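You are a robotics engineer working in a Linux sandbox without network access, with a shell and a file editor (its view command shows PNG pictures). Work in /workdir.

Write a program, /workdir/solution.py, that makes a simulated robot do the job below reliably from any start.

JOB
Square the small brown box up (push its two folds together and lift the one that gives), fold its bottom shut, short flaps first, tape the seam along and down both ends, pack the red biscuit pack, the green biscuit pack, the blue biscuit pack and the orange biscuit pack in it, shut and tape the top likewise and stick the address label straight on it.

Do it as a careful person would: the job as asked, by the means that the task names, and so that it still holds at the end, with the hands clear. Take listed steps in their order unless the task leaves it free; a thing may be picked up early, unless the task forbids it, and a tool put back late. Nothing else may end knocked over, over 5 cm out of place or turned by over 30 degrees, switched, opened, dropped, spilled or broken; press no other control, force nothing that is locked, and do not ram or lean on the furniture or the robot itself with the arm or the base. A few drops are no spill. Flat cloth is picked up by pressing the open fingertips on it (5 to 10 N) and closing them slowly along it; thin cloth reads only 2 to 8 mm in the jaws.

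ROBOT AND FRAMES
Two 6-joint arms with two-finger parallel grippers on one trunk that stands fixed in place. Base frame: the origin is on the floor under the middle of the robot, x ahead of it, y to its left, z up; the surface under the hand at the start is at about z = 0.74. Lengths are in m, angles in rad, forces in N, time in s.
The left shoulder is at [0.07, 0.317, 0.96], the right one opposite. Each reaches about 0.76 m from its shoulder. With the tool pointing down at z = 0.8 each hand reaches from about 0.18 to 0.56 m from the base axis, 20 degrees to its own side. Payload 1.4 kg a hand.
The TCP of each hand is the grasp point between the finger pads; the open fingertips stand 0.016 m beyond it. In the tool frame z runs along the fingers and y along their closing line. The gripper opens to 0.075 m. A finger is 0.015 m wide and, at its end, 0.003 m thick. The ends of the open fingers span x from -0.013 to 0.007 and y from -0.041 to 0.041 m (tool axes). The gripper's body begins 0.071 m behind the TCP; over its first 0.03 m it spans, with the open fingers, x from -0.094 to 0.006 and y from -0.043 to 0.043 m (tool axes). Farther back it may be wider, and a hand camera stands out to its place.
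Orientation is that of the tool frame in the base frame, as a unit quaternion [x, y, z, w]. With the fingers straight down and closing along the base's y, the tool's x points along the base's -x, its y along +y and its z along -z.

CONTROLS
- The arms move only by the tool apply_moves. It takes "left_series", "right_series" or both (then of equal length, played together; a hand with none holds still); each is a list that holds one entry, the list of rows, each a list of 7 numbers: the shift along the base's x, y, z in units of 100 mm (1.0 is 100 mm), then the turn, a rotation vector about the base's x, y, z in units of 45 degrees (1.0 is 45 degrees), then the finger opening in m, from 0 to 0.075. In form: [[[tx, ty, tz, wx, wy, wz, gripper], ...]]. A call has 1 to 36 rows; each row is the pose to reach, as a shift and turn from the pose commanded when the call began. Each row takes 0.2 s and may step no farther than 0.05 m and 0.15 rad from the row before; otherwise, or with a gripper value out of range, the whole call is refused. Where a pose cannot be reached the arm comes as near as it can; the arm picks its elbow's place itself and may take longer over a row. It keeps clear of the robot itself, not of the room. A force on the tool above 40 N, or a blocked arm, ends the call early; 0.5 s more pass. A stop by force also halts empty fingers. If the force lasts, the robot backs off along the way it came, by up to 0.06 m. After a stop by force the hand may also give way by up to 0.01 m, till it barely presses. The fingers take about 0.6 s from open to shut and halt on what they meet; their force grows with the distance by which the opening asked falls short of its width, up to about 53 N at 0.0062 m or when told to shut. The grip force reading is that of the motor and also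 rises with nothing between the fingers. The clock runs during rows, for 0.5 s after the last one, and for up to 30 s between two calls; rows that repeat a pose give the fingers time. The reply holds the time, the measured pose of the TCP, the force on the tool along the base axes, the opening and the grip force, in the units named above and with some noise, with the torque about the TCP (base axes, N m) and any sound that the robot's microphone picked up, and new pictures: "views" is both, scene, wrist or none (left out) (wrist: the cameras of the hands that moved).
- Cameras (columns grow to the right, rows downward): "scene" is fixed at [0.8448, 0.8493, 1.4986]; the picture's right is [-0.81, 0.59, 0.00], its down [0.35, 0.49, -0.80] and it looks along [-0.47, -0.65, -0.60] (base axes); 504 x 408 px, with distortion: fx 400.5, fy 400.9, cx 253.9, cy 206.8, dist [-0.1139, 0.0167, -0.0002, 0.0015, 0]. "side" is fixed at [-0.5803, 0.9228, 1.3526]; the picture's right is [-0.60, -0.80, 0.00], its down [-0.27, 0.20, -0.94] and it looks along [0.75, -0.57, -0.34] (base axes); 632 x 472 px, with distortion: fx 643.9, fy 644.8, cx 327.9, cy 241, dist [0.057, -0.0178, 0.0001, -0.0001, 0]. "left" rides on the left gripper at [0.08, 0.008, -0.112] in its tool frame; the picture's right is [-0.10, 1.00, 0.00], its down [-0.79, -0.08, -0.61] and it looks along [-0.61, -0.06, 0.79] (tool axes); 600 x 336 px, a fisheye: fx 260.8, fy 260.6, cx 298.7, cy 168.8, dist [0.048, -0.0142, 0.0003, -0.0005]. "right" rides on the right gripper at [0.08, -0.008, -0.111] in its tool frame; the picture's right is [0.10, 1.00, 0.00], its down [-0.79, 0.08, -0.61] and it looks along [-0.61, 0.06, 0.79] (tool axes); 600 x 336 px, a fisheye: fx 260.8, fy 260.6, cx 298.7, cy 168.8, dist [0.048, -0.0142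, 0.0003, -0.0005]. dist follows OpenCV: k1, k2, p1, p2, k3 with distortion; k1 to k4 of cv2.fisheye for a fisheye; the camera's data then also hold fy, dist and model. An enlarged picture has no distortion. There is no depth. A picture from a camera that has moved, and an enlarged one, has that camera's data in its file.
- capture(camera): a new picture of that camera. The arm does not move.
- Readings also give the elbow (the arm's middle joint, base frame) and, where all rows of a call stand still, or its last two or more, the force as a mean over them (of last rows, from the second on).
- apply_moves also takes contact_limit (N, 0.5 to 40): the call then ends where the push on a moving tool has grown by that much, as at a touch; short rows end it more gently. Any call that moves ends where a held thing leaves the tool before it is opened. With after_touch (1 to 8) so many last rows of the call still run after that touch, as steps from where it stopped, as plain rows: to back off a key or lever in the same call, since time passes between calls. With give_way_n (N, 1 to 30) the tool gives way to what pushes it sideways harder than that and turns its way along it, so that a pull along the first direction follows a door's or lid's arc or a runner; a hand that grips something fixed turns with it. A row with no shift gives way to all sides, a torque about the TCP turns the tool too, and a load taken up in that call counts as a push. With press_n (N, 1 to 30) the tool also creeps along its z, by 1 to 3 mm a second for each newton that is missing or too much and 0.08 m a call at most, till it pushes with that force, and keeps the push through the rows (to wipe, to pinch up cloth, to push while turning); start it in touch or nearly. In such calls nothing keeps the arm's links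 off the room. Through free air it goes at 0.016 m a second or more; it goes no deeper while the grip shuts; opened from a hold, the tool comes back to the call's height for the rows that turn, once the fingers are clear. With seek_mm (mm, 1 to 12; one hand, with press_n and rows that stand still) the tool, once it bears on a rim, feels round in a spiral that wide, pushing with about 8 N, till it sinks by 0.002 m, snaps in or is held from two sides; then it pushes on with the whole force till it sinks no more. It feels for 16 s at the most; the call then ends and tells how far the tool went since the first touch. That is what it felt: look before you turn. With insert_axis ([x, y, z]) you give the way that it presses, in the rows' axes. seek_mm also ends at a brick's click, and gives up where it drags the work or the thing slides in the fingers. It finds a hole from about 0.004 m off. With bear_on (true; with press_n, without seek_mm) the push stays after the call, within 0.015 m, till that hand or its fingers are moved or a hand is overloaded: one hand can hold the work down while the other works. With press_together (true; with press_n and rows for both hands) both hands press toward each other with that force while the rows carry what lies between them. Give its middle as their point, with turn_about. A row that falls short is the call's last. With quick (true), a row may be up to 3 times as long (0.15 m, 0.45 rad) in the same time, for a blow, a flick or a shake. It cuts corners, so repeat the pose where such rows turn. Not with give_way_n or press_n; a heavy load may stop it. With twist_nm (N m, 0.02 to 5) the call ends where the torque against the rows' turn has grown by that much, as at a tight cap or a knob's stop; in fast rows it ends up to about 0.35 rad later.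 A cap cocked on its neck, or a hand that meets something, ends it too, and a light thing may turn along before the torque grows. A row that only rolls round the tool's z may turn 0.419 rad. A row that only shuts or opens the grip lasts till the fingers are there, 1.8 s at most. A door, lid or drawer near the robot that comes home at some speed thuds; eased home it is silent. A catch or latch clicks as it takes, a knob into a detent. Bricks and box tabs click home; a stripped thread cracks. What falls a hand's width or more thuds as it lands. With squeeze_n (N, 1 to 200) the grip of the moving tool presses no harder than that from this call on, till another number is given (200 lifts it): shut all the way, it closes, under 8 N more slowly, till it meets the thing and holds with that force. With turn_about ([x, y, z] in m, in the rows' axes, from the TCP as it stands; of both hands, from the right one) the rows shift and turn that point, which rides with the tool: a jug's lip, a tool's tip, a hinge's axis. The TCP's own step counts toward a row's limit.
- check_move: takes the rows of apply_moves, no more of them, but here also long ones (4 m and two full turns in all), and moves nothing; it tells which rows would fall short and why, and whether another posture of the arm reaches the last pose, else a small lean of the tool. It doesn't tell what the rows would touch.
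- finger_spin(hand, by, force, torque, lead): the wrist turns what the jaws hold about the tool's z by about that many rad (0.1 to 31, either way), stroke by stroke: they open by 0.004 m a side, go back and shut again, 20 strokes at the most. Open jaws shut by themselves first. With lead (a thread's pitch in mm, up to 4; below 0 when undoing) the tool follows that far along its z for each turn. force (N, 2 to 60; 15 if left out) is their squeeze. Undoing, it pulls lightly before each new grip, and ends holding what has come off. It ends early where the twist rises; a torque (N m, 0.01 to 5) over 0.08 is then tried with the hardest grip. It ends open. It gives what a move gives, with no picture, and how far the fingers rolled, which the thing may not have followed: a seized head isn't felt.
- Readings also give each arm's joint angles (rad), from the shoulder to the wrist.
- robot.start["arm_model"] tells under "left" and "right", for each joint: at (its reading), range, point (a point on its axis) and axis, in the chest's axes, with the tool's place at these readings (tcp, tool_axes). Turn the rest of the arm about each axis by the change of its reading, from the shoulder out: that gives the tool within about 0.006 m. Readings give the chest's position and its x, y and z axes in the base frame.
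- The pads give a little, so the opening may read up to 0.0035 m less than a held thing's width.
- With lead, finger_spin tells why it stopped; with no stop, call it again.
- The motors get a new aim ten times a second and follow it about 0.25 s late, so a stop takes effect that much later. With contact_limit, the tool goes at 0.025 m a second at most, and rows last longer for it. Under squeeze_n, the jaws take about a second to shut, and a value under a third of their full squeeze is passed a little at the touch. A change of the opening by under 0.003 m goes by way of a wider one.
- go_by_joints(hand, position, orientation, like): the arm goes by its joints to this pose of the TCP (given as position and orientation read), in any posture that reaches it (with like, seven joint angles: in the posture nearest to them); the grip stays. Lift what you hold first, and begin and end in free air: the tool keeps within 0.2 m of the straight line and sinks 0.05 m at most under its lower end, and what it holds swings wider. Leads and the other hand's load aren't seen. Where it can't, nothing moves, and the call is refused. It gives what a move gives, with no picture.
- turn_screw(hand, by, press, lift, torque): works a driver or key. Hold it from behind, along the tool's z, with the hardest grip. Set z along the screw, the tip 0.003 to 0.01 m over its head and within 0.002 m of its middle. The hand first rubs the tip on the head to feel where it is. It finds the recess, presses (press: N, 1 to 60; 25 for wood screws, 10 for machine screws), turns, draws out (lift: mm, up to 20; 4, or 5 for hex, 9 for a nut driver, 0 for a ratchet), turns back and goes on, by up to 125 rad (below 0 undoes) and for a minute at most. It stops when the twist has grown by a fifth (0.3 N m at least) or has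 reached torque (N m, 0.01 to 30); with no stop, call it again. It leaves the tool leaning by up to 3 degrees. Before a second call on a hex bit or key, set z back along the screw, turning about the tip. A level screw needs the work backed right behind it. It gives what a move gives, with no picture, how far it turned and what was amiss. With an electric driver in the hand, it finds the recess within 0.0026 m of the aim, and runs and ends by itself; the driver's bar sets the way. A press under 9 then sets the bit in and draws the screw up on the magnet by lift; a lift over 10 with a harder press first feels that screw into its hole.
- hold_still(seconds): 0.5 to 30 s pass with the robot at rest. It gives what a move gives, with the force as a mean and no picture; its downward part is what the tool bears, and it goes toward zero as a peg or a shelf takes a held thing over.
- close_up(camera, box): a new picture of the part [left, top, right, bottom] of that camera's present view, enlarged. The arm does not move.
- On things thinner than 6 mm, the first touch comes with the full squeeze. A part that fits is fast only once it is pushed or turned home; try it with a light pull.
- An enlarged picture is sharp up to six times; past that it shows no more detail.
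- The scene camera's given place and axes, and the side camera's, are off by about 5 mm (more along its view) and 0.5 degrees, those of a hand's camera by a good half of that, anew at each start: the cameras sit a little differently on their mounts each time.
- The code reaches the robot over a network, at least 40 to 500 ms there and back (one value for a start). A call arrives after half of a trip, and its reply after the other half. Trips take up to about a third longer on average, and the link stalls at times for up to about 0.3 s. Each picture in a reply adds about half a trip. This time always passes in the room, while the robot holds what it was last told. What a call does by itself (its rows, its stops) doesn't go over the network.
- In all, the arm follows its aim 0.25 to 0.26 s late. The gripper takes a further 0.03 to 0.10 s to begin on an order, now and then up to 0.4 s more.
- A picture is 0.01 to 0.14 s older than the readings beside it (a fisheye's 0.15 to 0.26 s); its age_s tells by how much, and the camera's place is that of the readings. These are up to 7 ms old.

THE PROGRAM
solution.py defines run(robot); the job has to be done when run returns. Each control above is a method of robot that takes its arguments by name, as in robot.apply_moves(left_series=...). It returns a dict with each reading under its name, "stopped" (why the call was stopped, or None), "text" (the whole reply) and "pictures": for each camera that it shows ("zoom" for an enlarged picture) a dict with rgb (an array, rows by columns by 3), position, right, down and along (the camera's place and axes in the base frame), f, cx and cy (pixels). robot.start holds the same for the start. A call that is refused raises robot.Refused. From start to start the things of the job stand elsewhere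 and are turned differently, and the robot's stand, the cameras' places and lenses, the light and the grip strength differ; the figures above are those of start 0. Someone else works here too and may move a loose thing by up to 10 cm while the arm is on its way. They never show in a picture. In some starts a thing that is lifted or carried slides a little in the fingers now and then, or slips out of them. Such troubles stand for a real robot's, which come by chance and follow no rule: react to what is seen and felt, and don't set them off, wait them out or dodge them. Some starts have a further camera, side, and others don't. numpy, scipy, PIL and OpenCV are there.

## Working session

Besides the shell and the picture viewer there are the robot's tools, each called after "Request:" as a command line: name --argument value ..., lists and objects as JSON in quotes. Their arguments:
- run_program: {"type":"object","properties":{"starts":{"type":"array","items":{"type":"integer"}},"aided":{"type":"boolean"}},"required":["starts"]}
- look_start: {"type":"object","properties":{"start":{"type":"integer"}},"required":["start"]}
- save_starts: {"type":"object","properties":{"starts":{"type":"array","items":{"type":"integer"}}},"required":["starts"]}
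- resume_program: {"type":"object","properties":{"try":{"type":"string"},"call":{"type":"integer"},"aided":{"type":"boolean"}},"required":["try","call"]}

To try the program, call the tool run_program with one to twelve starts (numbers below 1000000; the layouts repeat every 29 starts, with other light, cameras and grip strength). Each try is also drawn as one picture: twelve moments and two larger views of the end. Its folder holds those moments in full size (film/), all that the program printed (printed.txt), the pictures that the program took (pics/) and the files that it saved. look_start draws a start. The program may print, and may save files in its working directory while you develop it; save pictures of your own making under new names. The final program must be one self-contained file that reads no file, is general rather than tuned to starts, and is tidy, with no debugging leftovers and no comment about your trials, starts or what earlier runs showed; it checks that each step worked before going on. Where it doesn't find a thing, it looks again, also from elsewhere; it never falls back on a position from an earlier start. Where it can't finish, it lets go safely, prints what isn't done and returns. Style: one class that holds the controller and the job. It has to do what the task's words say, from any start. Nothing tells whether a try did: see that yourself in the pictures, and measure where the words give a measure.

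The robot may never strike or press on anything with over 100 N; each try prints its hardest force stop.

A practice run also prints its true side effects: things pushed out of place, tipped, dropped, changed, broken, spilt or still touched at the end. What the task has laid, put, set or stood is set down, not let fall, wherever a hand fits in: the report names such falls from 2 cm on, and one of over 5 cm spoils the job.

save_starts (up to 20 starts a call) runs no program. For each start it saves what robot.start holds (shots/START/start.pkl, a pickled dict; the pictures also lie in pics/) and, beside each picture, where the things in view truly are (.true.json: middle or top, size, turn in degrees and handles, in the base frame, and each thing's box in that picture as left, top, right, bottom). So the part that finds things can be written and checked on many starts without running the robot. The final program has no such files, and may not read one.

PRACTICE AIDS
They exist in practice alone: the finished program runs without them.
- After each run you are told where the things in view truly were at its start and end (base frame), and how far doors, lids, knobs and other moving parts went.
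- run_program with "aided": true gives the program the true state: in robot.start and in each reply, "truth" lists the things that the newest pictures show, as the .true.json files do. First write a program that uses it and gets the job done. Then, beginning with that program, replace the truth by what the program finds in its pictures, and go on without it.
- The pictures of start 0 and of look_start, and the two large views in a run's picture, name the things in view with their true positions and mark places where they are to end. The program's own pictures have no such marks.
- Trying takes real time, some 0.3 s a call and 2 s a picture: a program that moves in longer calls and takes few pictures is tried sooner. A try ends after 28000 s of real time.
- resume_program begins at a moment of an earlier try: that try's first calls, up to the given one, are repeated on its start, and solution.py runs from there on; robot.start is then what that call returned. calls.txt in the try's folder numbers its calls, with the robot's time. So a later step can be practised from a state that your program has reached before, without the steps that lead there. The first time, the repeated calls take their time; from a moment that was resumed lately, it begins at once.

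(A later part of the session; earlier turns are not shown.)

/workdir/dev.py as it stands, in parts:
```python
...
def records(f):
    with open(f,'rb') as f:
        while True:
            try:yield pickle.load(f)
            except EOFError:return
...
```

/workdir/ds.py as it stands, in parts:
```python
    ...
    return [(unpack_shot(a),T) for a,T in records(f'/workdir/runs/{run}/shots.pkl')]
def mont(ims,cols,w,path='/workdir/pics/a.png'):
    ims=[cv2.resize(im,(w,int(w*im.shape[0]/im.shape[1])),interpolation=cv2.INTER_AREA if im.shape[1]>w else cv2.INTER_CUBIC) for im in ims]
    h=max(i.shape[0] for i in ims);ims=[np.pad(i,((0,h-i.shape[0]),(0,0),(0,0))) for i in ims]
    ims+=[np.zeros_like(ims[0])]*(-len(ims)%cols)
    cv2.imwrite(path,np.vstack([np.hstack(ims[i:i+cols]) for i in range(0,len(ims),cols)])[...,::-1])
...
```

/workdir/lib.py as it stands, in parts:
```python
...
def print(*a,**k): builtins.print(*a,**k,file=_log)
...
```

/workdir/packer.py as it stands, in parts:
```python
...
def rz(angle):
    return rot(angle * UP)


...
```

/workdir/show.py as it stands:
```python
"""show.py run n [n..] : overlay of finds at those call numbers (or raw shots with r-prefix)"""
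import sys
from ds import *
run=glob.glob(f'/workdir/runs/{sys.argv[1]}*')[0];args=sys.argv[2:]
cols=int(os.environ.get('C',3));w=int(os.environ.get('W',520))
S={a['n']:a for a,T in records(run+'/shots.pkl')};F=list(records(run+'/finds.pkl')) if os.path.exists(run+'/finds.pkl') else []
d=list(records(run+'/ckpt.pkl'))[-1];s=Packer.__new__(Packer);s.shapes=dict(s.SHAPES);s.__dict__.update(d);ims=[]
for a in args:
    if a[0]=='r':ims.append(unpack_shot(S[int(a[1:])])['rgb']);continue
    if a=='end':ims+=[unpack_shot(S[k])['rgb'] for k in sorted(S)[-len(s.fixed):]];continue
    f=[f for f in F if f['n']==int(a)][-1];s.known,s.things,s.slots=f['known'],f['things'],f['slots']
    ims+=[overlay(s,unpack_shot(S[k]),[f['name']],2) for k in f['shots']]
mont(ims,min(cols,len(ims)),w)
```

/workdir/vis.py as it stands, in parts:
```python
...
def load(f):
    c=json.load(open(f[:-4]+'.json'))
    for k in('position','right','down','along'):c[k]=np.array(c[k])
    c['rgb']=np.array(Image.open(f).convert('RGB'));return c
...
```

```bash
cd /workdir && sed -n '/def move(/,/^    # -----/p' src/10_base.py; cat src/40_start.py; grep -E "^\[(35[2-9]|36[0-9]|37[0-1])\]" runs/075_start66/moves.txt | cut -c1-200; grep -E "^\s+\[36[45]\] TEXT" runs/075_start66/log.txt; ls shots
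```

```text
    def move(self, left=None, right=None, step=0.025, turn=4.6, hold=0, **options):
        """Play the hands' ways together."""
        arms, ways = zip(*[(arm, way if isinstance(way, list) else [way])
                           for arm, way in zip(self.arms, (left, right)) if way is not None])
        legs = [[arm.aim for arm in arms]]
        for i in range(max(map(len, ways))):
            legs.append([tuple(old if new is None else new
                               for old, new in zip(last, (*way[min(i, len(way) - 1)], *[None] * 4)))
                         for last, way in zip(legs[-1], ways)])
        path = self.refine(legs, step, turn)
        rows = [[self.command(arm, *point) for arm, point in zip(arms, row)] for row in path + path[-1:] * hold]
        rows = self.refine([[(*arm.sent, arm.aim[2]) for arm in arms]] + rows, 0.048, 8.3)
        for arm, point in zip(arms, legs[-1]):
            arm.aim = point
        while rows:
            series = np.array([[[*(p - arm.sent[0]) * 10, *turn_of(axes @ arm.sent[1].T) / 45, np.clip(grip, 0, 0.075)]
                                for arm, (p, axes, grip) in zip(arms, row)] for row in rows[:36]])
            count = int(np.argmax(np.append(norm(series[..., 3:6]).max(1) > 3.6, True)))
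            reply = self.call("apply_moves", **options,
                              **{arm.name + "_series": [series[:count, i].tolist()] for i, arm in enumerate(arms)})
            for arm, point in zip(arms, rows[count - 1]):
                arm.sent = point[:2]
            rows = rows[count:]
            if reply["stopped"] or "out of reach" in reply["text"]:
                for arm in self.arms if reply["stopped"] else arms:
                    self.adopt(arm)
                raise RuntimeError(reply["stopped"] or "a pose is out of reach")

    def go(self, arm, *way, **options):
        """Move one hand along its waypoints."""
        self.move(**{arm.name: list(way)}, **options)

    def both(self, ways, arms=None, **options):
        """Move both hands, or these; ways(arm) gives each one's waypoints."""
        self.move(**{arm.name: ways(arm) for arm in arms or self.arms}, **options)

    def swing(self, arm, p, axes, grip=None, arch=0.0, **options):
        """Move one hand in a straight line in joint space, raised midway by that share of the distance."""
        a, b = self.inverse(arm, *arm.aim[:2])[0], self.inverse(arm, p, axes)[0]
        rise, way = min(arch * norm((p - arm.aim[0]) * FLAT), 0.07) * UP, []
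        for share in SHARES[1:]:
            p, axes = self.forward(arm, a + share * (b - a), self.known)[:2]
            way.append((p + rise * sin(180 * share), axes, grip, ZERO))
        self.go(arm, *way, **{"turn": 7.5, "step": 0.04, **options})

    def easy(self, arm, p, axes, margin=0.05):
        """The pose, leaned as far as the ranges of elbow and wrist need."""
        for _ in range(14):
            q = self.inverse(arm, p, axes)[0]
            outward = max((self.LOW[2] - q[2]) / 4 + margin, q[3] - self.HIGH[3] + margin, 0) / DEG
            lean = outward or min(q[3] - self.LOW[3] - margin, 0) / DEG
            if abs(lean) < 0.1:
                break
            axes = rot(-np.clip(0.6 * lean, -3, 3) * rz(-arm.side * q[0] / DEG)[:, 1]) @ axes
        return p, axes

    # ------------------------------------------------------------------ getting ready

    @staticmethod
    def aside(arm):
        """The pose in which a hand hides the least from the fixed cameras."""
        return ((np.array([0.09, 0.58, 0.99]), aim(86, 12)) if arm.side > 0 else
                (np.array([0.25, -0.33, 1.02]), aim(-8, 15)))

    def park(self):
        for arm in self.arms:
            self.sync(arm, *self.aside(arm))

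    def watch(self, arm):
        """The pose from which a hand's camera overlooks the middle of the table."""
        return np.array([0.28, 0.26 * arm.side, 1.0]), aim(-35 * arm.side, 25)

    def stand_back(self, arms=None):
        """Lift the hands clear and take them to their watching poses."""
        for arm in arms or self.arms:
            p, axes = arm.aim[:2]
            back = p - 0.03 * axes[:, 2]
            high = back * FLAT + max(back[2], 0.96, self.known.get("box", ZERO)[2] + 0.165) * UP
            self.go(arm, (back, None, None, ZERO), self.easy(arm, high, axes))
        for arm in arms or self.arms:
            self.swing(arm, *self.watch(arm))
            with suppress(self.robot.Refused):
                self.sync(arm, *self.watch(arm))

    def expect_box(self, at, yaw, lying=0, rack=0.0, upper=(0, 0, 0, 0), lower=0, loose=(3, 3, 3, 3), doubt=1.0,
                   turn=0):
        """The box stands on its lower flaps, or lies with its upper end towards (-1) or away from (1) the robot."""
        height = self.CARD + 0.075 * cos(rack) if lying else 0.05 if lower else 0.048 + self.FLAP
        flat = abs(rack) > 80
        spread = np.array([0.008, 0.008, 0.001, 3, 0.4, 0.4]) * [doubt, doubt, 1, doubt, 1, 1]
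        self.expect("box", [*at[:2], self.TABLE + height], wrap(yaw + turn), ry(90 * lying), spread,
                    [rack, *upper] + [lower] * 4,
                    [0.5] * 9 if flat else [1.5 if lower or min(upper) > 80 else 7, *loose] + [1.5] * 4)

    def review(self, *states):
        """Look for the box anew, in any of these states. Gives the number of the one that it is in."""
        at, yaw = self.known["box"][:3], self.known["box"][3]
        guesses = [partial(self.expect_box, at, yaw, **state) for state in states]
        for radius, turn in ((0.14, 40), (0.24, 90)):
            best = self.choose(self.shots((*self.fixed, "left", "right"), at, radius + 0.14), "box", guesses, radius, turn)
            if best is not None:
                self.take_frame()
                return best
        raise RuntimeError("cannot find the box")

    def has_become(self, before, after):
        return self.review(self.STATES[before], self.STATES[after]) == 1

    def search_table(self, name, area, radius, turn, least=0.0):
        """Find a thing for the first time, in the pictures of that area or else with all cameras."""
        before = self.known, self.doubt
        if self.find(area, name, radius, turn) > least:
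            return
        self.known, self.doubt = before
        for arm in self.arms:
            self.sync(arm, *self.watch(arm))
        found = self.find(self.shots((*self.fixed, "left", "right"), self.known[name][:3], 0.35), name, 1.5 * radius, turn)
        self.park()
        if not found:
            raise RuntimeError(f"cannot find the {name}")

    def survey(self):
        """Find everything on the table."""
        self.park()
        area = self.shots(["scene"], np.array([0.48, -0.35, 0.78]), 0.26)
        self.expect("gun", (0.39, -0.3, 0.777), 5)
        self.search_table("gun", area, 0.16, 46)
        x, y = self.known["gun"][:2]
        self.expect("feeder", (x + 0.14, y - 0.135, 0.823))
        self.search_table("feeder", area, 0.12, 46)
        middle, frame = self.placed("feeder")
        self.expect("tape board", (middle + frame @ [-0.045, 0.08, 0]) * FLAT + 0.744 * UP, heading(frame[:, 0]))
        self.search_table("tape board", area, 0.03, 8)
        area = self.shots(["scene"], np.array([0.47, 0.1, 0.75]), 0.31)
        self.expect_box((0.47, 0.1), 0, -1, -88)
        self.search_table("box", area, 0.18, 180, 0.74)
        area = self.shots(["scene"], np.array([0.47, 0.46, 0.77]), 0.24)
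        for name in self.PACKS:
            self.expect(name, (0.47, 0.46, 0.767))
            self.search_table(name, area, 0.2, 90)
        self.expect("pack board", [*np.mean([self.known[name][:2] for name in self.PACKS], 0), 0.744])
        self.search_table("pack board", area, 0.05, 90)

    def calibrate(self):
        """Look at the things from several postures, which tells the errors of arms and cameras."""
        self.survey()
        for arm in self.arms:
            good = 0
            for q in self.CALIBRATION:
                self.swing(arm, *self.forward(arm, np.array(q) * DEG, self.known)[:2])
                good += self.fit(self.shots([arm.name]), list(self.things), self.SURE) > self.SURE
            self.swing(arm, *self.watch(arm))
            if good < 3:
                raise RuntimeError(f"cannot calibrate the {arm.name} arm")
        right = self.outline(self.solids("tape board", self.known))[0][:, 1].max()
        left = self.outline(self.solids("pack board", self.known))[0][:, 1].min()
        self.corridor = right, left
        self.spot = np.array([0.43, max(min(0.03, left - 0.2), right + 0.16), 0])
        self.taping_yaw = max(62, 57 + 100 * self.spot[1])
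        self.review(self.STATES["flat"], self.STATES["flat, turned"])

[352] close_on:746 L [545 442 785] e[-1 4 -3] 1° w72 F[1 -0 3]
[353] close_on:748 L [541 441 777] e[-5 3 -10] 1° w49 F[-10 -2 0]
[354] grab_pack:1499 L [539 440 865] e[-6 2 -2] 1° w49 F[10 0 -0]
[355] pack:1577 L [547 441 981] e[1 3 1] 1° w49 F[2 0 -3]
[356] beside:1570 L [396 203 974] e[0 -2 -3] 0° w49 F[7 -4 1]
[362] pack:1587 L [370 51 804] e[-5 0 -6] 1° w49 F[6 -7 -3]
[363] pack:1589 L [374 46 788] e[-1 -5 10] 2° w49 F[-4 1 5]
[364] let_go:757 L [375 44 786] e[1 -6 8] 2° w49 F[-7 6 6]
[365] let_go:758 L [376 44 788] e[0 0 0] 0° w59 F[-1 -0 -1]
[367] stand_back:782 L [375 54 936] e[-2 13 -24] 0° w59 F[-1 -1 -3]
[368] stand_back:782 R [268 -268 1029] e[-2 -1 2] 1° w0 F[-1 2 -5]
[369] stand_back:784 L [274 268 979] e[-6 8 -21] 0° w59 F[3 -1 3]
[371] stand_back:784 R [280 -261 996] e[-0 -1 -4] 1° w0 F[0 -2 3]
  [364] TEXT ['the left forearm leant on something, up to 5 N']
  [365] TEXT ["left hand out of reach, approached as far as the arm can: row 1 (row 1: the arm can't take that pose from this posture; short by 0.0 m and 0.052 rad)", 'the left forearm leant on something, up to 6 N']
0
1
10
11
2
3
4
5
6
7
8
9
```

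```bash
cd /workdir && sed -n '1,/def move(/p' src/10_base.py; sed -n '/def see(/,$p' src/35_find.py
```

```text
"""Square up the small brown box, tape its bottom, pack it, tape its top and label it.

Lengths are in m and forces in N. Angles are in degrees, joint angles in rad.
A hand's way is a list of (position, axes, opening, force); a None or a missing entry keeps its value.
"""
import re
from contextlib import suppress
from functools import lru_cache, partial
from itertools import product
from types import SimpleNamespace

import cv2
import numpy as np
from scipy.ndimage import map_coordinates
from scipy.spatial.transform import Rotation

EX, EY, UP = np.eye(3)
FLAT = np.array([1.0, 1.0, 0.0])
ZERO = np.zeros(3)
DEG = np.pi / 180
SHARES = np.linspace(0, 1, 7)


def rot(vector):
    return cv2.Rodrigues(np.asarray(vector, float) * DEG)[0]


def rx(angle):
    return rot(angle * EX)


def ry(angle):
    return rot(angle * EY)


def rz(angle):
    return rot(angle * UP)


def turn_of(axes):
    return Rotation.from_matrix(axes).as_rotvec() / DEG


def sin(angle):
    return np.sin(angle * DEG)


def cos(angle):
    return np.cos(angle * DEG)


def norm(vector):
    return np.linalg.norm(vector, axis=-1)


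def unit(vector):
    return vector / (norm(vector)[..., None] + 1e-12)


def heading(vector):
    return np.arctan2(vector[1], vector[0]) / DEG


def wrap(angle, period=360):
    return (angle + period / 2) % period - period / 2


def aim(yaw=0.0, tilt=0.0):
    """Tool axes with the fingers down, tilted towards the heading yaw."""
    return rz(yaw) @ ry(180 - tilt)


def inward(arm, tilt, forward=0.0):
    """Tool axes with the fingers down, tilted towards the other hand and then forward."""
    return ry(-forward) @ rx(-arm.side * tilt) @ aim()


def by_tip(axes, tip, y=0.0, z=0.016):
    """The tool pose that puts its point (0, y, z) at tip."""
    return tip - y * axes[:, 1] - z * axes[:, 2], axes


class Packer:
    """The controller and the job. A step that cannot be done raises RuntimeError."""

    # The arms: joint ranges, stiffness (N m / rad) and the lag that friction causes.
    LOW = np.array([-2.583, -1.536, 0.33, -1.536, 0.035, -2.059])
    HIGH = np.array([3.019, 2.059, 3.054, 1.536, 3.107, 2.059])
    STIFFNESS = np.array([80.0, 80.0, 80.0, 10.0, 10.0, 10.0])
    LAG = np.array([0.35, 1.12, 1.15, 1.35, 1.0, 1.05]) * DEG
    HAND = np.array([[0.044, 0, 0.1664], [0.0455, 0, 0.1645]])  # wrist to TCP, as read and as seen
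    PLAY = np.array([0.17, 0.08, 0.06, 0.14, 0.25, 0.25])

    CALIBRATION = [(-10, -10, 130, 35, 65, -25), (-10, 35, 100, 75, 30, 5), (40, 50, 40, 75, 85, -95),
                   (60, 20, 115, 55, 145, -75), (85, 30, 85, 65, 140, 105)]

    TABLE = 0.74
    CARD, FLAP, SLOT = 0.0035, 0.075, 0.004
    ROLLER = np.array([0.2345, -0.0345, 0])  # in the gun's frame: x along the handle, z towards the hub
    NOISE = 3.0  # px, of one edge point
    SURE = 0.55  # the share of its edges by which a thing counts as seen
    ON_TABLE = (0.008, 0.008, 0.0005, 3, 0.2, 0.2)
    LOOSE = (0.008, 0.008, 0.004, 3, 2, 2)
    IN_HAND = (0.004, 0.004, 0.004, 3, 3, 3)
    PACKS = {"red": (8, 12), "green": (110, 45), "blue": (218, 35), "orange": (30, 8)}  # hue and its leeway
    STATES = {"flat": dict(lying=-1, rack=-88), "flat, turned": dict(lying=-1, rack=-88, turn=180),
              "tube": dict(lying=-1, rack=-12), "standing": dict(rack=-8), "upright": dict(lower=90),
              "shut": dict(upper=[90] * 4), "lying": dict(lying=1, upper=[90] * 4)}
    SHAPES = {
        **dict.fromkeys(PACKS, [((0, 0, 0), (0.05, 0.098, 0.038))]),
        "pack board": [((0, 0, 0), (0.2, 0.28, 0.008))],
        "tape board": [((0, 0, 0), (0.34, 0.3, 0.008))],
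        "label": [((0, 0, 0), (0.114, 0.076, 0.0001))],
        "feeder": [((0, 0, 0), (0.114, 0.076, 0.0001)), ((0.03, 0, -0.038), (0.108, 0.118, 0.073))],
        "gun": [((0.007, 0, 0), (0.122, 0.02, 0.031)), ((0.131, 0.028, 0), (0.104, 0.048)),
                ((0.131, 0.028, 0), (0.073, 0.05)), (ROLLER, (0.024, 0.052)),
                ((0, 0, -0.028), ((0.06, 0.043), (0.06, -0.011), (0.238, -0.032), (0.241, -0.025), (0.163, 0.043), 0.002))],
    }

    def __init__(self, robot):
        self.robot = robot
        self.reply = robot.start
        self.random = np.random.default_rng(0)
        self.lenses = dict(robot.start["pictures"])
        self.fixed = [name for name in ("scene", "side") if name in self.lenses]
        self.left, self.right = self.arms = [
            SimpleNamespace(name=name, side=side, aim=(None, None, 0.075, ZERO), load=None, lever=ZERO)
            for name, side in (("left", 1), ("right", -1))]
        self.known, self.slots, self.doubt = {}, {}, np.zeros((0, 0))
        self.things, self.shapes, self.contents = {}, dict(self.SHAPES), {}
        self.heard, self.retaken, self.gun_home = [], [], None
        for arm in self.arms:
            self.assume(arm.name + " joints", [0, 0.4, 0.1, 0.7, 0, 0], [0.9, 0.7, 0.7, 2.2, 2.2, 3.2])
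            self.assume(arm.name + " foot", [0.003, -0.001, 0, 0, -0.6, 0], [0.009, 0.003, 0.003, 0.3, 0.5, 0.1])
            self.assume(arm.name + " play", np.zeros(6), self.PLAY)
            self.assume(arm.name, [0, 0.001, -0.001, 0, 0, 0], [0.002, 0.002, 0.003] + [0.2] * 3)
            self.adopt(arm)
        for name in self.fixed:
            self.assume(name, np.zeros(6), [0.004, 0.004, 0.008] + [0.35] * 3)

    def assume(self, name, mean, spread):
        """Set what is believed of a thing or an error, and forget what was seen of it."""
        if name not in self.slots:
            self.slots[name] = len(self.doubt) + np.arange(len(mean))
            self.doubt = np.pad(self.doubt, (0, len(mean)))
        slots = self.slots[name]
        self.known[name] = np.array(mean, float)
        self.doubt[slots], self.doubt[:, slots] = 0, 0
        self.doubt[slots, slots] = np.square(spread)

    # ------------------------------------------------------------------ arm model

    def forward(self, arm, q, known=None):
        """TCP, tool axes and the places of shoulder, elbow and wrist joints; with known errors, the true ones."""
        q, foot, swing = q / DEG, np.array([0.06, 0.3 * arm.side, 0.96]), np.eye(3)
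        if known:
            q = q + known[arm.name + " joints"] + known[arm.name + " play"]
            foot, swing = foot + known[arm.name + " foot"][:3], rot(known[arm.name + " foot"][3:])
        swing = swing @ rz(-arm.side * q[0])
        shoulder = foot + 0.02 * swing[:, 0]
        elbow = shoulder + swing @ ry(q[1]) @ [0, 0, 0.264]
        wrist = elbow + swing @ ry(q[1] + q[2]) @ [-0.06, 0, 0.245]
        pitch = swing @ ry(q[1] + q[2] + q[3] - 90)
        knuckle = wrist + 0.0739 * pitch[:, 0]
        axes = pitch @ rz(arm.side * (q[4] - 90)) @ rx(-arm.side * q[5]) @ ry(90)
        return knuckle + axes @ self.HAND[1 if known else 0], axes, (shoulder, elbow, wrist, knuckle)

    def inverse(self, arm, p, axes):
        """The joint readings at which the tool truly has this pose, and how far they stay inside their ranges."""
        foot = self.known[arm.name + " foot"]
        w = (p - axes @ self.HAND[1] - [0.06, 0.3 * arm.side, 0.96] - foot[:3]) @ rot(foot[3:])
        local = rz(-heading(w)) @ rot(-foot[3:]) @ axes
        yaw = np.arcsin(np.clip(local[1, 2], -1, 1))
        pitch = np.arctan2(-local[2, 2], local[0, 2])
        rest = (ry(pitch / DEG) @ rz(yaw / DEG)).T @ local
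        out, high = norm(w[:2]) - 0.02 - 0.0739 * np.cos(pitch), w[2] + 0.0739 * np.sin(pitch)
        upper, lower, span = 0.264, 0.25224, np.hypot(out, high)
        bend = np.arccos(np.clip((span ** 2 - upper ** 2 - lower ** 2) / (2 * upper * lower), -1, 1))
        lift = np.arctan2(out, high) - np.arctan2(lower * np.sin(bend), upper + lower * np.cos(bend))
        bend += 0.24017
        q = np.array([-arm.side * heading(w) * DEG, lift, bend, pitch + np.pi / 2 - lift - bend,
                      np.pi / 2 + arm.side * yaw, -arm.side * np.arctan2(rest[1, 0], -rest[2, 0])])
        q -= (self.known[arm.name + " joints"] + self.known[arm.name + " play"]) * DEG
        return q, min((q - self.LOW).min(), (self.HIGH - q).min())

    def torques(self, arm, q, force, lever):
        """Joint torques that push with force at the point lever (tool axes)."""
        p, axes, (shoulder, elbow, wrist, knuckle) = self.forward(arm, q)
        across = rz(-arm.side * q[0] / DEG)[:, 1]
        spin = np.array([-arm.side * UP, across, across, across,
                         arm.side * np.cross(unit(knuckle - wrist), across), -arm.side * axes[:, 2]])
        pivots = np.array([[0.06, 0.3 * arm.side, 0.96], shoulder, elbow, wrist, knuckle, knuckle])
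        return (spin * np.cross(p + axes @ lever - pivots, force)).sum(1)

    def joints(self, arm):
        return np.delete(self.reply[arm.name + "_joint angles"], 2)

    def pose(self, arm):
        """Where the tool is, by the readings and the errors that the cameras found."""
        return self.forward(arm, self.joints(arm), self.known)[:2]

    def reading(self, arm):
        return (np.array(self.reply[arm.name + "_position"]),
                Rotation.from_quat(self.reply[arm.name + "_orientation"]).as_matrix())

    def width(self, arm):
        return self.reply[arm.name + "_width"]

    def body(self, arm, q, width):
        """The arm and its hand as balls (x, y, z, radius)."""
        p, axes, (shoulder, elbow, wrist, knuckle) = self.forward(arm, q, self.known)
        hand = [np.linspace((-0.044, 0, -0.115, 0.032), (-0.044, 0, -0.166, 0.034), 4),
                np.linspace((0, 0, -0.118, 0.007), (0.07, 0, -0.118, 0.007), 7),
                np.linspace((-0.008, -0.032, -0.064, 0.01), (-0.008, 0.032, -0.064, 0.01), 7)]
        hand += [np.linspace((-0.008, y, -0.084, 0.014), (-0.081, y, -0.084, 0.014), 6)
                 for y in (-0.03, -0.01, 0.01, 0.03)]
        hand += [np.linspace((0.003, s * (width / 2 + 0.002), 0.013, 0.003),
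                             (x, s * (width / 2 + 0.011), -0.055, 0.011), 12)
                 for s in (-1, 1) for x in (-0.003, -0.02, -0.037, -0.055, -0.085)]
        hand = np.vstack(hand + [(0.087, 0, -0.118, 0.018)])
        hand[:, :3] = p + hand[:, :3] @ axes.T
        across = rz(-arm.side * q[0] / DEG)[:, 1]
        crook = elbow + 0.05 * np.cross(unit(wrist - elbow), across)
        motor = knuckle + 0.06 * np.cross(unit(knuckle - wrist), across)
        links = [np.linspace((*a, 0.043), (*b, 0.038), n) for a, b, n in
                 ((shoulder, elbow, 12), (crook, wrist, 12), (wrist, knuckle, 3), (knuckle, motor, 3))]
        return np.vstack([hand] + links)

    # ------------------------------------------------------------------ moving

    def call(self, control, **arguments):
        reply = getattr(self.robot, control)(**arguments)
        if "left_position" in reply:
            self.reply = reply
        self.heard += re.findall(r"\b(?:rip|snap)\b", reply["text"])
        return reply

    def adopt(self, arm):
        """After a stop the robot's command is the measured pose."""
        arm.sent = self.reading(arm)
        arm.course = self.joints(arm)
        arm.trend = np.zeros(6)
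        arm.aim = (*self.pose(arm), arm.aim[2], ZERO)

    def sync(self, arm, p, axes):
        """Go by joints, after which the robot's command is known."""
        q = self.inverse(arm, p, axes)[0]
        sent = self.forward(arm, q)[:2]
        self.call("go_by_joints", hand=arm.name, position=sent[0].tolist(),
                  orientation=Rotation.from_matrix(sent[1]).as_quat().tolist())
        arm.sent, arm.course, arm.trend = sent, q, np.zeros(6)
        arm.aim = (p, axes, arm.aim[2], ZERO)

    @staticmethod
    def blend(a, b, share):
        return (a[0] + share * (b[0] - a[0]), rot(share * turn_of(b[1] @ a[1].T)) @ a[1],
                *(u + share * (v - u) for u, v in zip(a[2:], b[2:])))

    def refine(self, legs, step, turn):
        """Cut the legs (one list of the hands' waypoints for each moment) into short rows."""
        rows = []
        for before, after in zip(legs, legs[1:]):
            need = max(max(norm(b[0] - a[0]) / step, norm(turn_of(b[1] @ a[1].T)) / turn,
                           *(norm(v - u) / 3 for u, v in zip(a[3:], b[3:]))) for a, b in zip(before, after))
            count = max(1, int(np.ceil(need - 1e-6)))
            rows += [[self.blend(a, b, (i + 1) / count) for a, b in zip(before, after)] for i in range(count)]
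        return rows

    def command(self, arm, p, axes, grip, force):
        """The pose to command so that the soft joints reach p and axes and push with force."""
        q = self.inverse(arm, *self.easy(arm, p, axes, 0.02))[0]
        torque = self.torques(arm, q, force, arm.lever)
        if arm.load:
            torque += self.torques(arm, q, arm.load[0] * UP, arm.load[1])
        arm.trend = np.clip(arm.trend + (q - arm.course) / (0.15 * DEG), -1, 1)
        arm.course = q
        q = np.clip(q + self.LAG * arm.trend + torque / self.STIFFNESS, self.LOW + 0.01, self.HIGH - 0.01)
        return (*self.forward(arm, q)[:2], grip)

    def move(self, left=None, right=None, step=0.025, turn=4.6, hold=0, **options):
    def see(self, name, cameras=("scene", "left", "right")):
        """Look for a thing that may have been moved, if need be with the hands out of the way."""
        if not (self.glance(name, cameras, 0.12) or self.glance(name, sorted({*self.fixed, *cameras}), 0.12)):
            self.stand_back()
            if not self.glance(name, (*self.fixed, "left", "right"), 0.22, 90):
                raise RuntimeError(f"cannot find the {name}")

    def come_to(self, name, cameras, move):
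        """Move up to a thing and look at it again, until it is where it was thought to be."""
        for _ in range(4):
            values = self.known[name]
            self.assume(name, values, self.LOOSE if name in self.PACKS else self.ON_TABLE + (1,) * (len(values) - 6))
            move()
            aims = [arm.aim for arm in self.arms]
            self.see(name, cameras)
            change = self.known[name] - values
            if norm(change[:2]) < 0.015 and abs(change[3]) < 8 and all(
                    arm.aim is aimed for arm, aimed in zip(self.arms, aims)):
                return
        raise RuntimeError(f"the {name} does not stay in its place")

    # ------------------------------------------------------------------ holding things

    def grasped(self, arm, name, weight, centre=ZERO):
        """Note the tool's pose in the frame of the thing that it holds."""
        (p, axes), (middle, frame) = self.pose(arm), self.placed(name)
        arm.holds, arm.grasp = name, (frame.T @ (p - middle), frame.T @ axes)
        arm.load = weight, arm.grasp[1].T @ (centre - arm.grasp[0])

    @staticmethod
    def carrying(arm, place, frame, point=ZERO):
        """The tool pose that puts that point of the held thing at place."""
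        return place + frame @ (arm.grasp[0] - point), frame @ arm.grasp[1]

    def carried(self, arm, point=ZERO):
        """Where that point of the held thing is, and the thing's axes."""
        p, axes = self.pose(arm)
        frame = axes @ arm.grasp[1].T
        return p + frame @ (point - arm.grasp[0]), frame

    def check_grasp(self, arm, name, cameras):
        """See how the thing sits in the fingers now. Gives whether it was seen."""
        weight, centre = arm.load[0], arm.grasp[0] + arm.grasp[1] @ arm.load[1]
        if self.width(arm) < 0.01:
            raise RuntimeError(f"the {name} is not in the hand")
        for scale, more in ((1, ()), (3, self.fixed)):
            middle, frame = self.carried(arm)
            self.expect(name, middle, 0, frame, scale * np.array(self.IN_HAND))
            if self.glance(name, sorted({*cameras, *more})):
                self.grasped(arm, name, weight, centre)
                return True
        return False

    def close_on(self, arm, name, low, high, squeeze):
        """Lower the open hand round a thing and shut it, unless a finger lands on it."""
        p, axes = self.carrying(arm, *self.placed(name))
        opening = arm.aim[2]
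        self.go(arm, (p + 0.03 * UP, axes), (p,), step=0.012, hold=1)
        if self.pose(arm)[0][2] < p[2] + 0.008:
            self.go(arm, (None, None, 0), hold=5, squeeze_n=squeeze)
            if low < self.width(arm) < high:
                return
            self.go(arm, (None, None, opening), hold=2)
        self.go(arm, self.easy(arm, p + 0.07 * UP, axes))
        raise RuntimeError(f"missed the {name}")

    def let_go(self, arm, opening):
        arm.load, arm.lever = None, ZERO
        self.go(arm, (), hold=1)
        self.go(arm, (None, None, opening), hold=2)
```

```bash
cd /workdir && cat > t_table.py <<'E'
import sys,glob,pickle,json,numpy as np,cv2
sys.path.insert(0,'/workdir')
from dev import *
done={}
ims=[]
for f in sorted(glob.glob('runs/069_*/ckpt.pkl')+glob.glob('runs/071_*/ckpt.pkl')):
    st=int(f.split('start')[1].split('/')[0]);l=st%29
    if l in done:continue
    done[l]=f
for l in sorted(done):
    f=done[l];d=list(records(f))[1]
    run=f.rsplit('/',1)[0]
    p=sorted(glob.glob(run+'/pics/*scene.png'))
    print(l,run,p[:1],[ (k,np.round(d['known'][k][[0,1,3]],2).tolist()) for k in('tape board','pack board')])
E
python3 t_table.py; ls runs/069_start29 runs/069_start29/film | head -30; ls runs/069_start29/pics | head
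```

```text
0 runs/069_start29 ['runs/069_start29/pics/000_scene.png'] [('tape board', [0.44, -0.37, 1.62]), ('pack board', [0.45, 0.47, 62.84])]
1 runs/069_start30 ['runs/069_start30/pics/000_scene.png'] [('tape board', [0.45, -0.41, -0.05]), ('pack board', [0.48, 0.4, 7.53])]
2 runs/069_start31 ['runs/069_start31/pics/000_scene.png'] [('tape board', [0.52, -0.31, -7.75]), ('pack board', [0.6, 0.44, -12.03])]
3 runs/069_start32 ['runs/069_start32/pics/000_scene.png'] [('tape board', [0.46, -0.35, -0.12]), ('pack board', [0.41, 0.49, 20.7])]
4 runs/069_start33 ['runs/069_start33/pics/000_scene.png'] [('tape board', [0.49, -0.27, -1.34]), ('pack board', [0.47, 0.44, -88.71])]
5 runs/069_start34 ['runs/069_start34/pics/000_scene.png'] [('tape board', [0.5, -0.35, -2.69]), ('pack board', [0.5, 0.4, -72.13])]
6 runs/069_start35 ['runs/069_start35/pics/000_scene.png'] [('tape board', [0.48, -0.3, 1.98]), ('pack board', [0.52, 0.53, 28.4])]
7 runs/069_start36 ['runs/069_start36/pics/000_scene.png'] [('tape board', [0.43, -0.31, 1.08]), ('pack board', [0.46, 0.46, -36.7])]
8 runs/069_start37 ['runs/069_start37/pics/000_scene.png'] [('tape board', [0.47, -0.36, 0.15]), ('pack board', [0.45, 0.47, 32.19])]
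9 runs/069_start38 ['runs/069_start38/pics/000_scene.png'] [('tape board', [0.52, -0.45, 2.81]), ('pack board', [0.48, 0.4, -10.97])]
10 runs/069_start39 ['runs/069_start39/pics/000_scene.png'] [('tape board', [0.45, -0.36, 0.16]), ('pack board', [0.44, 0.41, -15.81])]
11 runs/069_start40 ['runs/069_start40/pics/000_scene.png'] [('tape board', [0.52, -0.45, 4.07]), ('pack board', [0.44, 0.41, -11.15])]
12 runs/071_start12 ['runs/071_start12/pics/000_scene.png'] [('tape board', [0.52, -0.39, -1.45]), ('pack board', [0.52, 0.46, 72.76])]
13 runs/071_start13 ['runs/071_start13/pics/000_scene.png'] [('tape board', [0.42, -0.41, 2.76]), ('pack board', [0.32, 0.35, 2.15])]
14 runs/071_start14 ['runs/071_start14/pics/000_scene.png'] [('tape board', [0.52, -0.41, -6.97]), ('pack board', [0.56, 0.4, -45.01])]
15 runs/071_start15 ['runs/071_start15/pics/000_scene.png'] [('tape board', [0.47, -0.32, 3.04]), ('pack board', [0.44, 0.55, -85.33])]
16 runs/071_start16 ['runs/071_start16/pics/000_scene.png'] [('tape board', [0.45, -0.41, 1.7]), ('pack board', [0.49, 0.33, 18.7])]
17 runs/071_start17 ['runs/071_start17/pics/000_scene.png'] [('tape board', [0.56, -0.41, -4.82]), ('pack board', [0.59, 0.36, 26.03])]
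18 runs/071_start18 ['runs/071_start18/pics/000_scene.png'] [('tape board', [0.47, -0.26, -0.2]), ('pack board', [0.51, 0.59, 18.37])]
runs/069_start29:
calls.txt
ckpt.pkl
film
film.png
finds.pkl
log.txt
moves.txt
pics
printed.txt
roll.txt
shots.pkl
solution.py

runs/069_start29/film:
00_0s.png
01_45s.png
02_91s.png
03_131s.png
04_194s.png
05_286s.png
06_404s.png
07_564s.png
08_777s.png
09_908s.png
10_1066s.png
11_1194s.png
000_left.json
000_left.png
000_right.json
000_right.png
000_scene.json
000_scene.png
000_side.json
000_side.png
004_zoom.json
004_zoom.png
```

```bash
cd /workdir && cat > t_table.py <<'E'
import sys,glob,pickle,json,numpy as np,cv2
sys.path.insert(0,'/workdir')
from dev import *
done={}
for f in sorted(glob.glob('runs/069_*/ckpt.pkl')+glob.glob('runs/071_*/ckpt.pkl')):
    st=int(f.split('start')[1].split('/')[0]);done.setdefault(st%29,f)
S=400
X,Y=np.meshgrid(np.arange(.9,.1,-1/S),np.arange(1.05,.1,-1/S),indexing='ij');P=np.stack([X,Y,X*0+.74],-1)
def px(p):return int((1.05-p[1])*S),int((.9-p[0])*S)
ims=[]
for l in sorted(done):
    run=done[l].rsplit('/',1)[0];d=list(records(done[l]))[1]
    c=json.load(open(run+'/pics/000_scene.json'));im=cv2.imread(run+'/pics/000_scene.png')
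    R=np.array([c['right'],c['down'],c['along']]);Q=(P-c['position'])@R.T
    K=np.array([[c['f'],0,c['cx']],[0,c.get('fy',c['f']),c['cy']],[0,0,1]])
    uv=cv2.projectPoints(Q.reshape(-1,3),np.zeros(3),np.zeros(3),K,np.array(c['dist']))[0].reshape(*X.shape,2).astype('f4')
    o=cv2.remap(im,uv[...,0],uv[...,1],1)
    b=d['known']['pack board'];C=[b[:3]+rz(b[3])@[.1*i,.14*j,0] for i,j in((1,1),(1,-1),(-1,-1),(-1,1))]
    cv2.polylines(o,[np.array([px(p) for p in C])],True,(0,255,0),1)
    for y in np.arange(.4,1.01,.1):cv2.line(o,px((.9,y)),px((.87,y)),(0,0,255),1);cv2.line(o,px((.13,y)),px((.1,y)),(0,0,255),1)
    cv2.line(o,px((.9,.6)),px((.1,.6)),(0,0,255),1)
    cv2.putText(o,f'{l} ymax {max(p[1] for p in C):.2f}',(5,25),0,.6,(255,255,255),2);ims.append(o)
ims.append(ims[0]*0)
cv2.imwrite('pics/a.png',np.vstack([np.hstack(ims[i:i+5]) for i in range(0,20,5)]))
E
python3 t_table.py
```

```text
(no output)
```

View /workdir/pics/a.png

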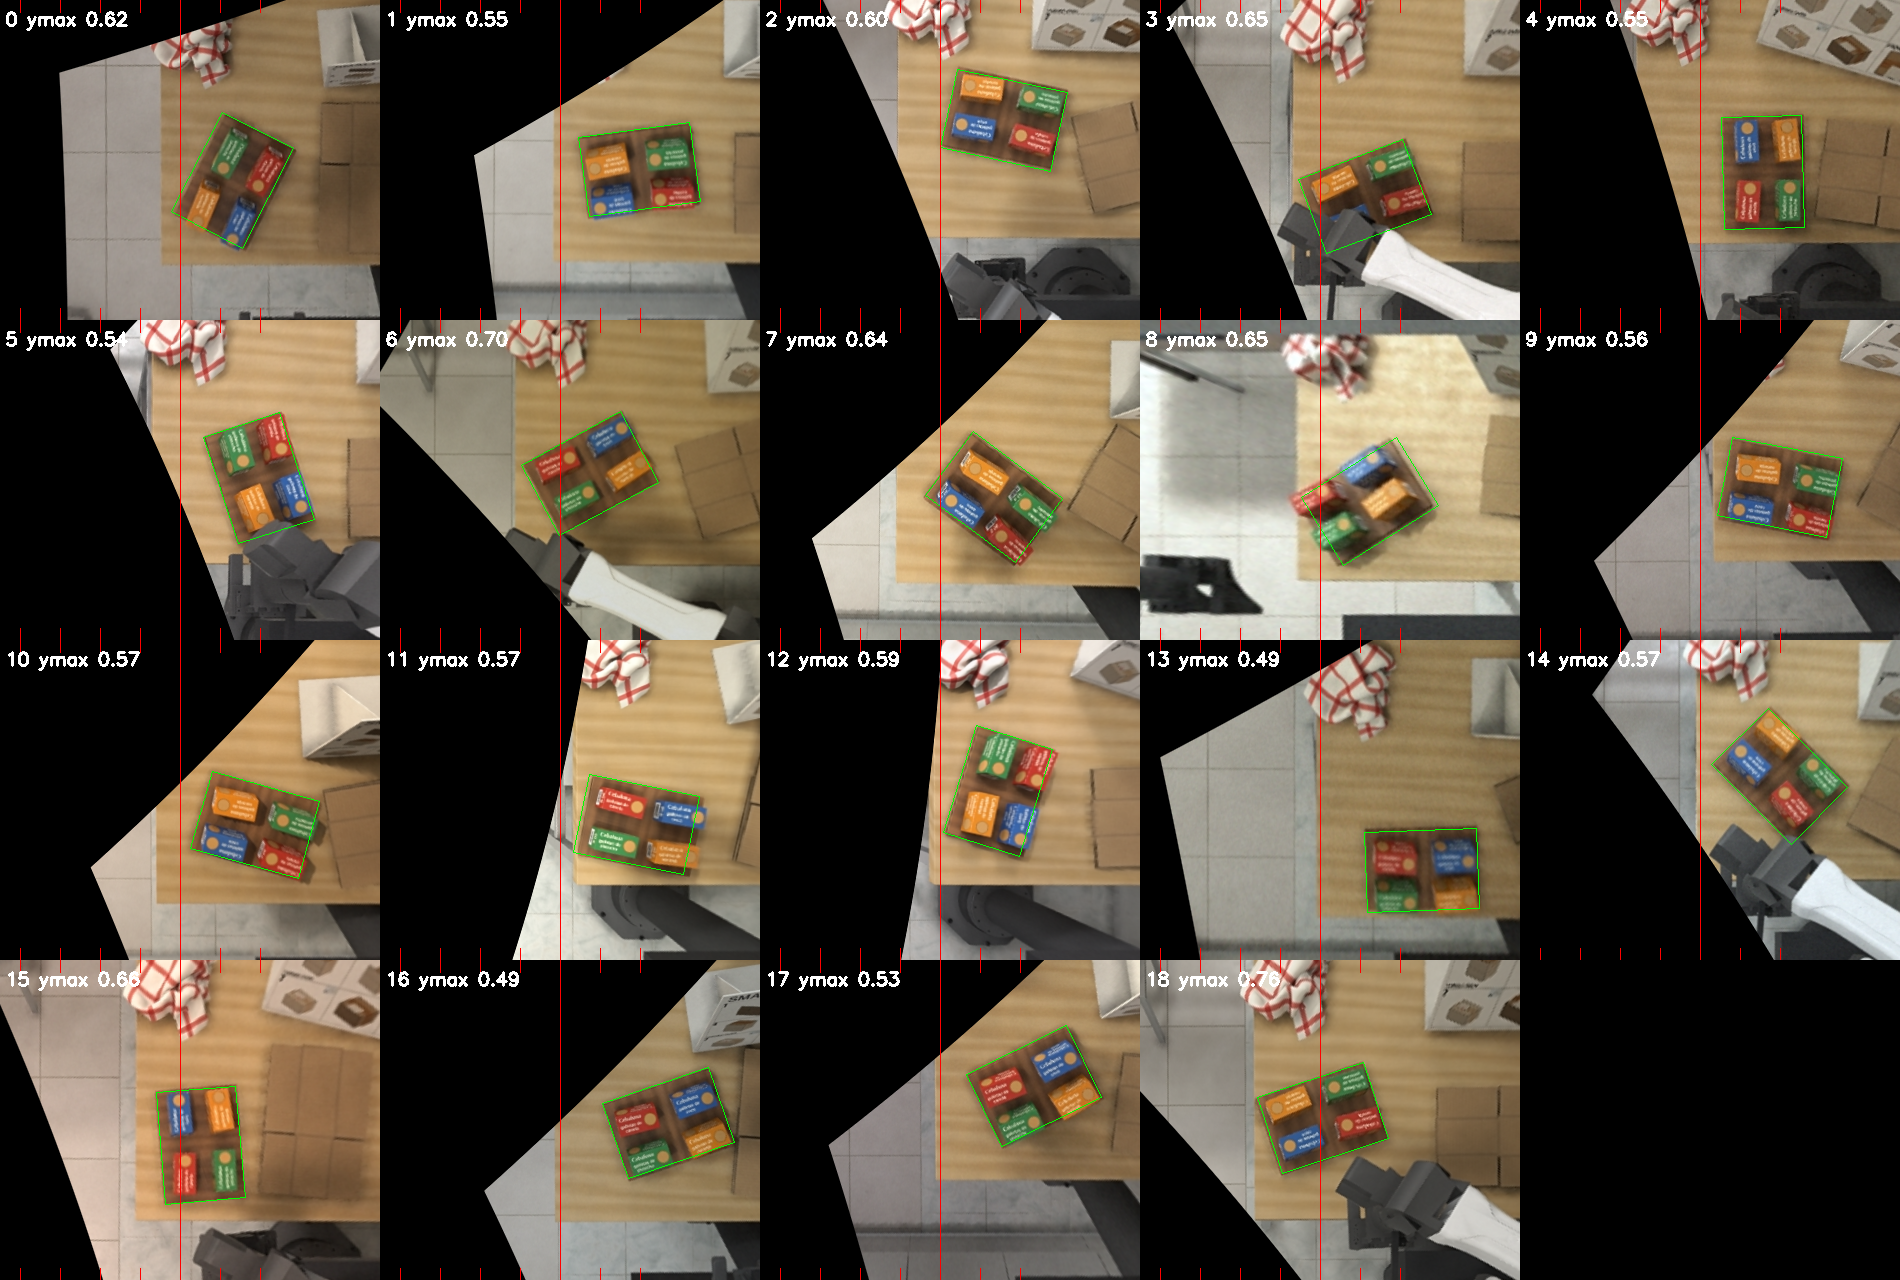

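```bash
cd /workdir && for f in runs/07[1235]_*/log.txt runs/069_*/log.txt; do a=$(sed -n '/== 4 /,/== 5 /p' $f | grep "find box" | head -1 | sed -E 's/.*at (\[[^]]*\]) ypr \[(-?[0-9]+).*th ([0-9]+).*/\1 yaw \2 th \3/'); b=$(sed -n '/== 4 /,/== 5 /p' $f | grep "find box" | tail -1 | sed -E 's/.*up (\[[^]]*\]).*th ([0-9]+)(.*)/\1 th \2\3/' | sed -E 's/ [BFLR]t=-?[0-9]+//g'); echo "${f:5:11} $a -> $b"; done | sort -t' ' -k8 -n | head -24; grep -c leant runs/07[1235]_*/log.txt | grep -v ":0"; grep -h leant runs/07[1235]_*/log.txt | cut -c1-100 | head -30
```

```text
071_start13  -> 
072_start13  -> 
072_start15  -> 
072_start34  -> 
072_start35  -> 
072_start36  -> 
072_start42  -> 
072_start44  -> 
072_start62  -> 
072_start63  -> 
072_start65  -> 
072_start7/  -> 
072_start73  -> 
073_start47  -> 
075_start74  -> 
075_start76 [458 47 865] yaw 15 th 65 -> [-1 51 -6 59] th 85 Bb=-2 Fb=-6 Lb=33 Rb=22
075_start70 [432 19 864] yaw -3 th 79 -> [-3 63 -1 63] th 87 Bb=-2 Fb=-2 Lb=62 Rb=62
069_start38 [450 29 864] yaw 6 th 84 -> [-1 64 -2 62] th 87 Bb=-2 Fb=-2 Lb=63 Rb=62
071_start67 [443 31 865] yaw 5 th 85 -> [-3 64 -1 62] th 87 Bb=-2 Fb=-2 Lb=63 Rb=61
073_start46 [441 -8 864] yaw 3 th 86 -> [-3 61 -2 64] th 87 Bb=-2 Fb=-2 Lb=61 Rb=63
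075_start69 [433 30 864] yaw 3 th 86 -> [1 64 0 63] th 88 Bb=0 Fb=0 Lb=63 Rb=62
069_start40 [431 31 864] yaw 1 th 88 -> [0 62 1 63] th 89 Bb=0 Fb=0 Lb=63 Rb=62
069_start39 [431 31 865] yaw 1 th 90 -> [0 61 0 65] th 90 Bb=0 Fb=0 Lb=60 Rb=64
071_start17 [436 -5 864] yaw 1 th 90 -> [-0 63 0 64] th 88 Bb=0 Fb=0 Lb=62 Rb=63
runs/071_start15/log.txt:1
runs/071_start60/log.txt:6
runs/073_start41/log.txt:2
runs/073_start62/log.txt:2
runs/075_start59/log.txt:1
runs/075_start66/log.txt:2
runs/075_start68/log.txt:1
runs/075_start71/log.txt:1
  [473] TEXT ['the left forearm leant on something, up to 5 N']
  [267] TEXT ['right hand out of reach, approached as far as the arm can: row 9 (row 9: the arm woul
  [268] TEXT ['the left forearm leant on something, up to 8 N']
  [269] TEXT ['the left forearm leant on something, up to 8 N', 'heard: rip']
  [270] TEXT ['the left forearm leant on something, up to 4 N']
  [442] TEXT ['the left forearm leant on something, up to 6 N', 'heard: rip']
  [443] TEXT ['right hand out of reach, approached as far as the arm can: row 5 (row 5: the arm woul
  [382] TEXT ['the left forearm leant on something, up to 4 N']
  [383] TEXT ['the left forearm leant on something, up to 5 N']
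  [370] TEXT ['the left forearm leant on something, up to 5 N']
  [371] TEXT ['the left forearm leant on something, up to 5 N']
  [384] TEXT ['the left forearm leant on something, up to 4 N']
  [364] TEXT ['the left forearm leant on something, up to 5 N']
  [365] TEXT ["left hand out of reach, approached as far as the arm can: row 1 (row 1: the arm can't
  [384] TEXT ['the left forearm leant on something, up to 4 N']
  [427] TEXT ['the left forearm leant on something, up to 4 N']
```

```bash
cd /workdir && grep -E "^\[(16[5-9]|17[0-7])\]" runs/075_start76/moves.txt | cut -c1-200; grep fold_shorts runs/075_start91/moves.txt | head -5| cut -c1-200; for f in runs/075_*/moves.txt; do echo ${f:5:11}; grep -E "pack:1589" $f | cut -c1-90 | tail -2; done; grep -E "^\[(23[0-6])\]" runs/075_start68/moves.txt | cut -c1-200; W=500 C=4 python3 show.py 075_start76 169 177
```

```text
[165] ready:1092 L [409 173 1016] e[2 1 -1] 1° w0 F[-6 -1 -2] R [468 -116 1016] e[-2 -1 -1] 1° w0 F[-13 -1 -5]
[170] fold_shorts:1100 L [398 171 956] e[-3 -0 -2] 1° w0 F[-1 -1 3] R [468 -115 956] e[-1 -0 -2] 0° w0 F[0 -1 2]
[171] fold_shorts:1103 L [418 104 946] e[-1 2 49] 4° w0 F[-5 6 19] R [468 -65 942] e[16 -19 45] 6° w0 F[-6 -9 12]
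[172] fold_shorts:1104 L [416 116 947] e[-1 7 -3] 1° w0 F[7 0 3] R [459 -66 955] e[5 -14 5] 4° w0 F[-6 -4 -3]
[173] fold_shorts:1106 L [402 179 1028] e[1 2 -2] 1° w0 F[5 0 3] R [459 -73 1025] e[1 -1 -5] 1° w0 F[-0 1 -4]
[131] fold_shorts:1100 L [407 182 956] e[-3 -2 -2] 1° w0 F[-0 1 2] R [404 -109 956] e[-3 1 -2] 2° w0 F[0 -1 3]
[132] fold_shorts:1103 L [412 113 907] e[2 0 10] 1° w0 F[-7 2 2] R [408 -37 908] e[1 1 10] 1° w0 F[-7 -6 2]
[133] fold_shorts:1104 L [405 122 947] e[-4 2 -4] 1° w0 F[8 -2 2] R [407 -44 947] e[1 1 -3] 1° w0 F[8 5 1]
[134] fold_shorts:1106 L [407 191 1026] e[-4 1 -5] 2° w0 F[2 -1 -2] R [405 -66 1027] e[-1 -0 -4] 1° w0 F[-1 1 -4]
[419] fold_shorts:1100 L [373 184 882] e[-3 -1 -2] 1° w0 F[1 -0 2] R [365 -109 880] e[-7 -1 -3] 2° w0 F[0 -2 3]
075_start58
[409] pack:1589 L [379 44 790] e[-1 -1 2] 1° w49 F[0 -0 2]
[433] pack:1589 L [378 19 782] e[-1 -1 -1] 1° w49 F[2 -0 1]
075_start59
[382] pack:1589 L [378 15 791] e[-0 0 6] 1° w49 F[-3 2 4]
[406] pack:1589 L [375 -18 787] e[-2 -3 -1] 1° w49 F[0 -0 1]
075_start66
[339] pack:1589 L [424 18 786] e[-3 0 -2] 0° w49 F[1 0 1]
[363] pack:1589 L [374 46 788] e[-1 -5 10] 2° w49 F[-4 1 5]
075_start68
[381] pack:1589 L [379 45 789] e[1 -2 2] 1° w49 F[0 -1 4]
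[407] pack:1589 L [376 17 785] e[-1 -2 -0] 1° w49 F[0 1 3]
075_start69
075_start70
[421] pack:1589 L [374 41 786] e[-2 -2 1] 1° w49 F[-1 0 2]
[445] pack:1589 L [370 15 783] e[-1 -2 -1] 1° w49 F[0 -0 2]
075_start71
[425] pack:1589 L [382 27 790] e[1 -1 3] 1° w49 F[-0 -1 3]
[449] pack:1589 L [379 -3 784] e[-1 -2 -1] 1° w49 F[-0 -1 2]
075_start72
[390] pack:1589 L [383 40 787] e[-2 -0 1] 1° w49 F[-2 2 2]
[430] pack:1589 L [384 11 785] e[-0 -1 -1] 1° w49 F[1 0 2]
075_start74
075_start75
[413] pack:1589 L [380 -6 786] e[-0 -2 3] 1° w49 F[1 -0 2]
[437] pack:1589 L [378 -30 783] e[0 -1 0] 1° w49 F[1 0 2]
075_start76
075_start91
[383] pack:1589 L [380 57 789] e[-0 1 4] 1° w49 F[1 -1 4]
[407] pack:1589 L [379 20 783] e[-1 -2 -2] 1° w49 F[2 0 1]
[230] stow_gun:1399 R [459 -179 1134] e[0 -1 -11] 2° w22 F[-6 0 -10]
[232] stow_gun:1401 R [384 -403 862] e[-3 2 -1] 1° w22 F[-6 5 -4]
[236] put_gun:1268 R [381 -401 767] e[0 0 0] 0° w22 F[0 -0 1]
```

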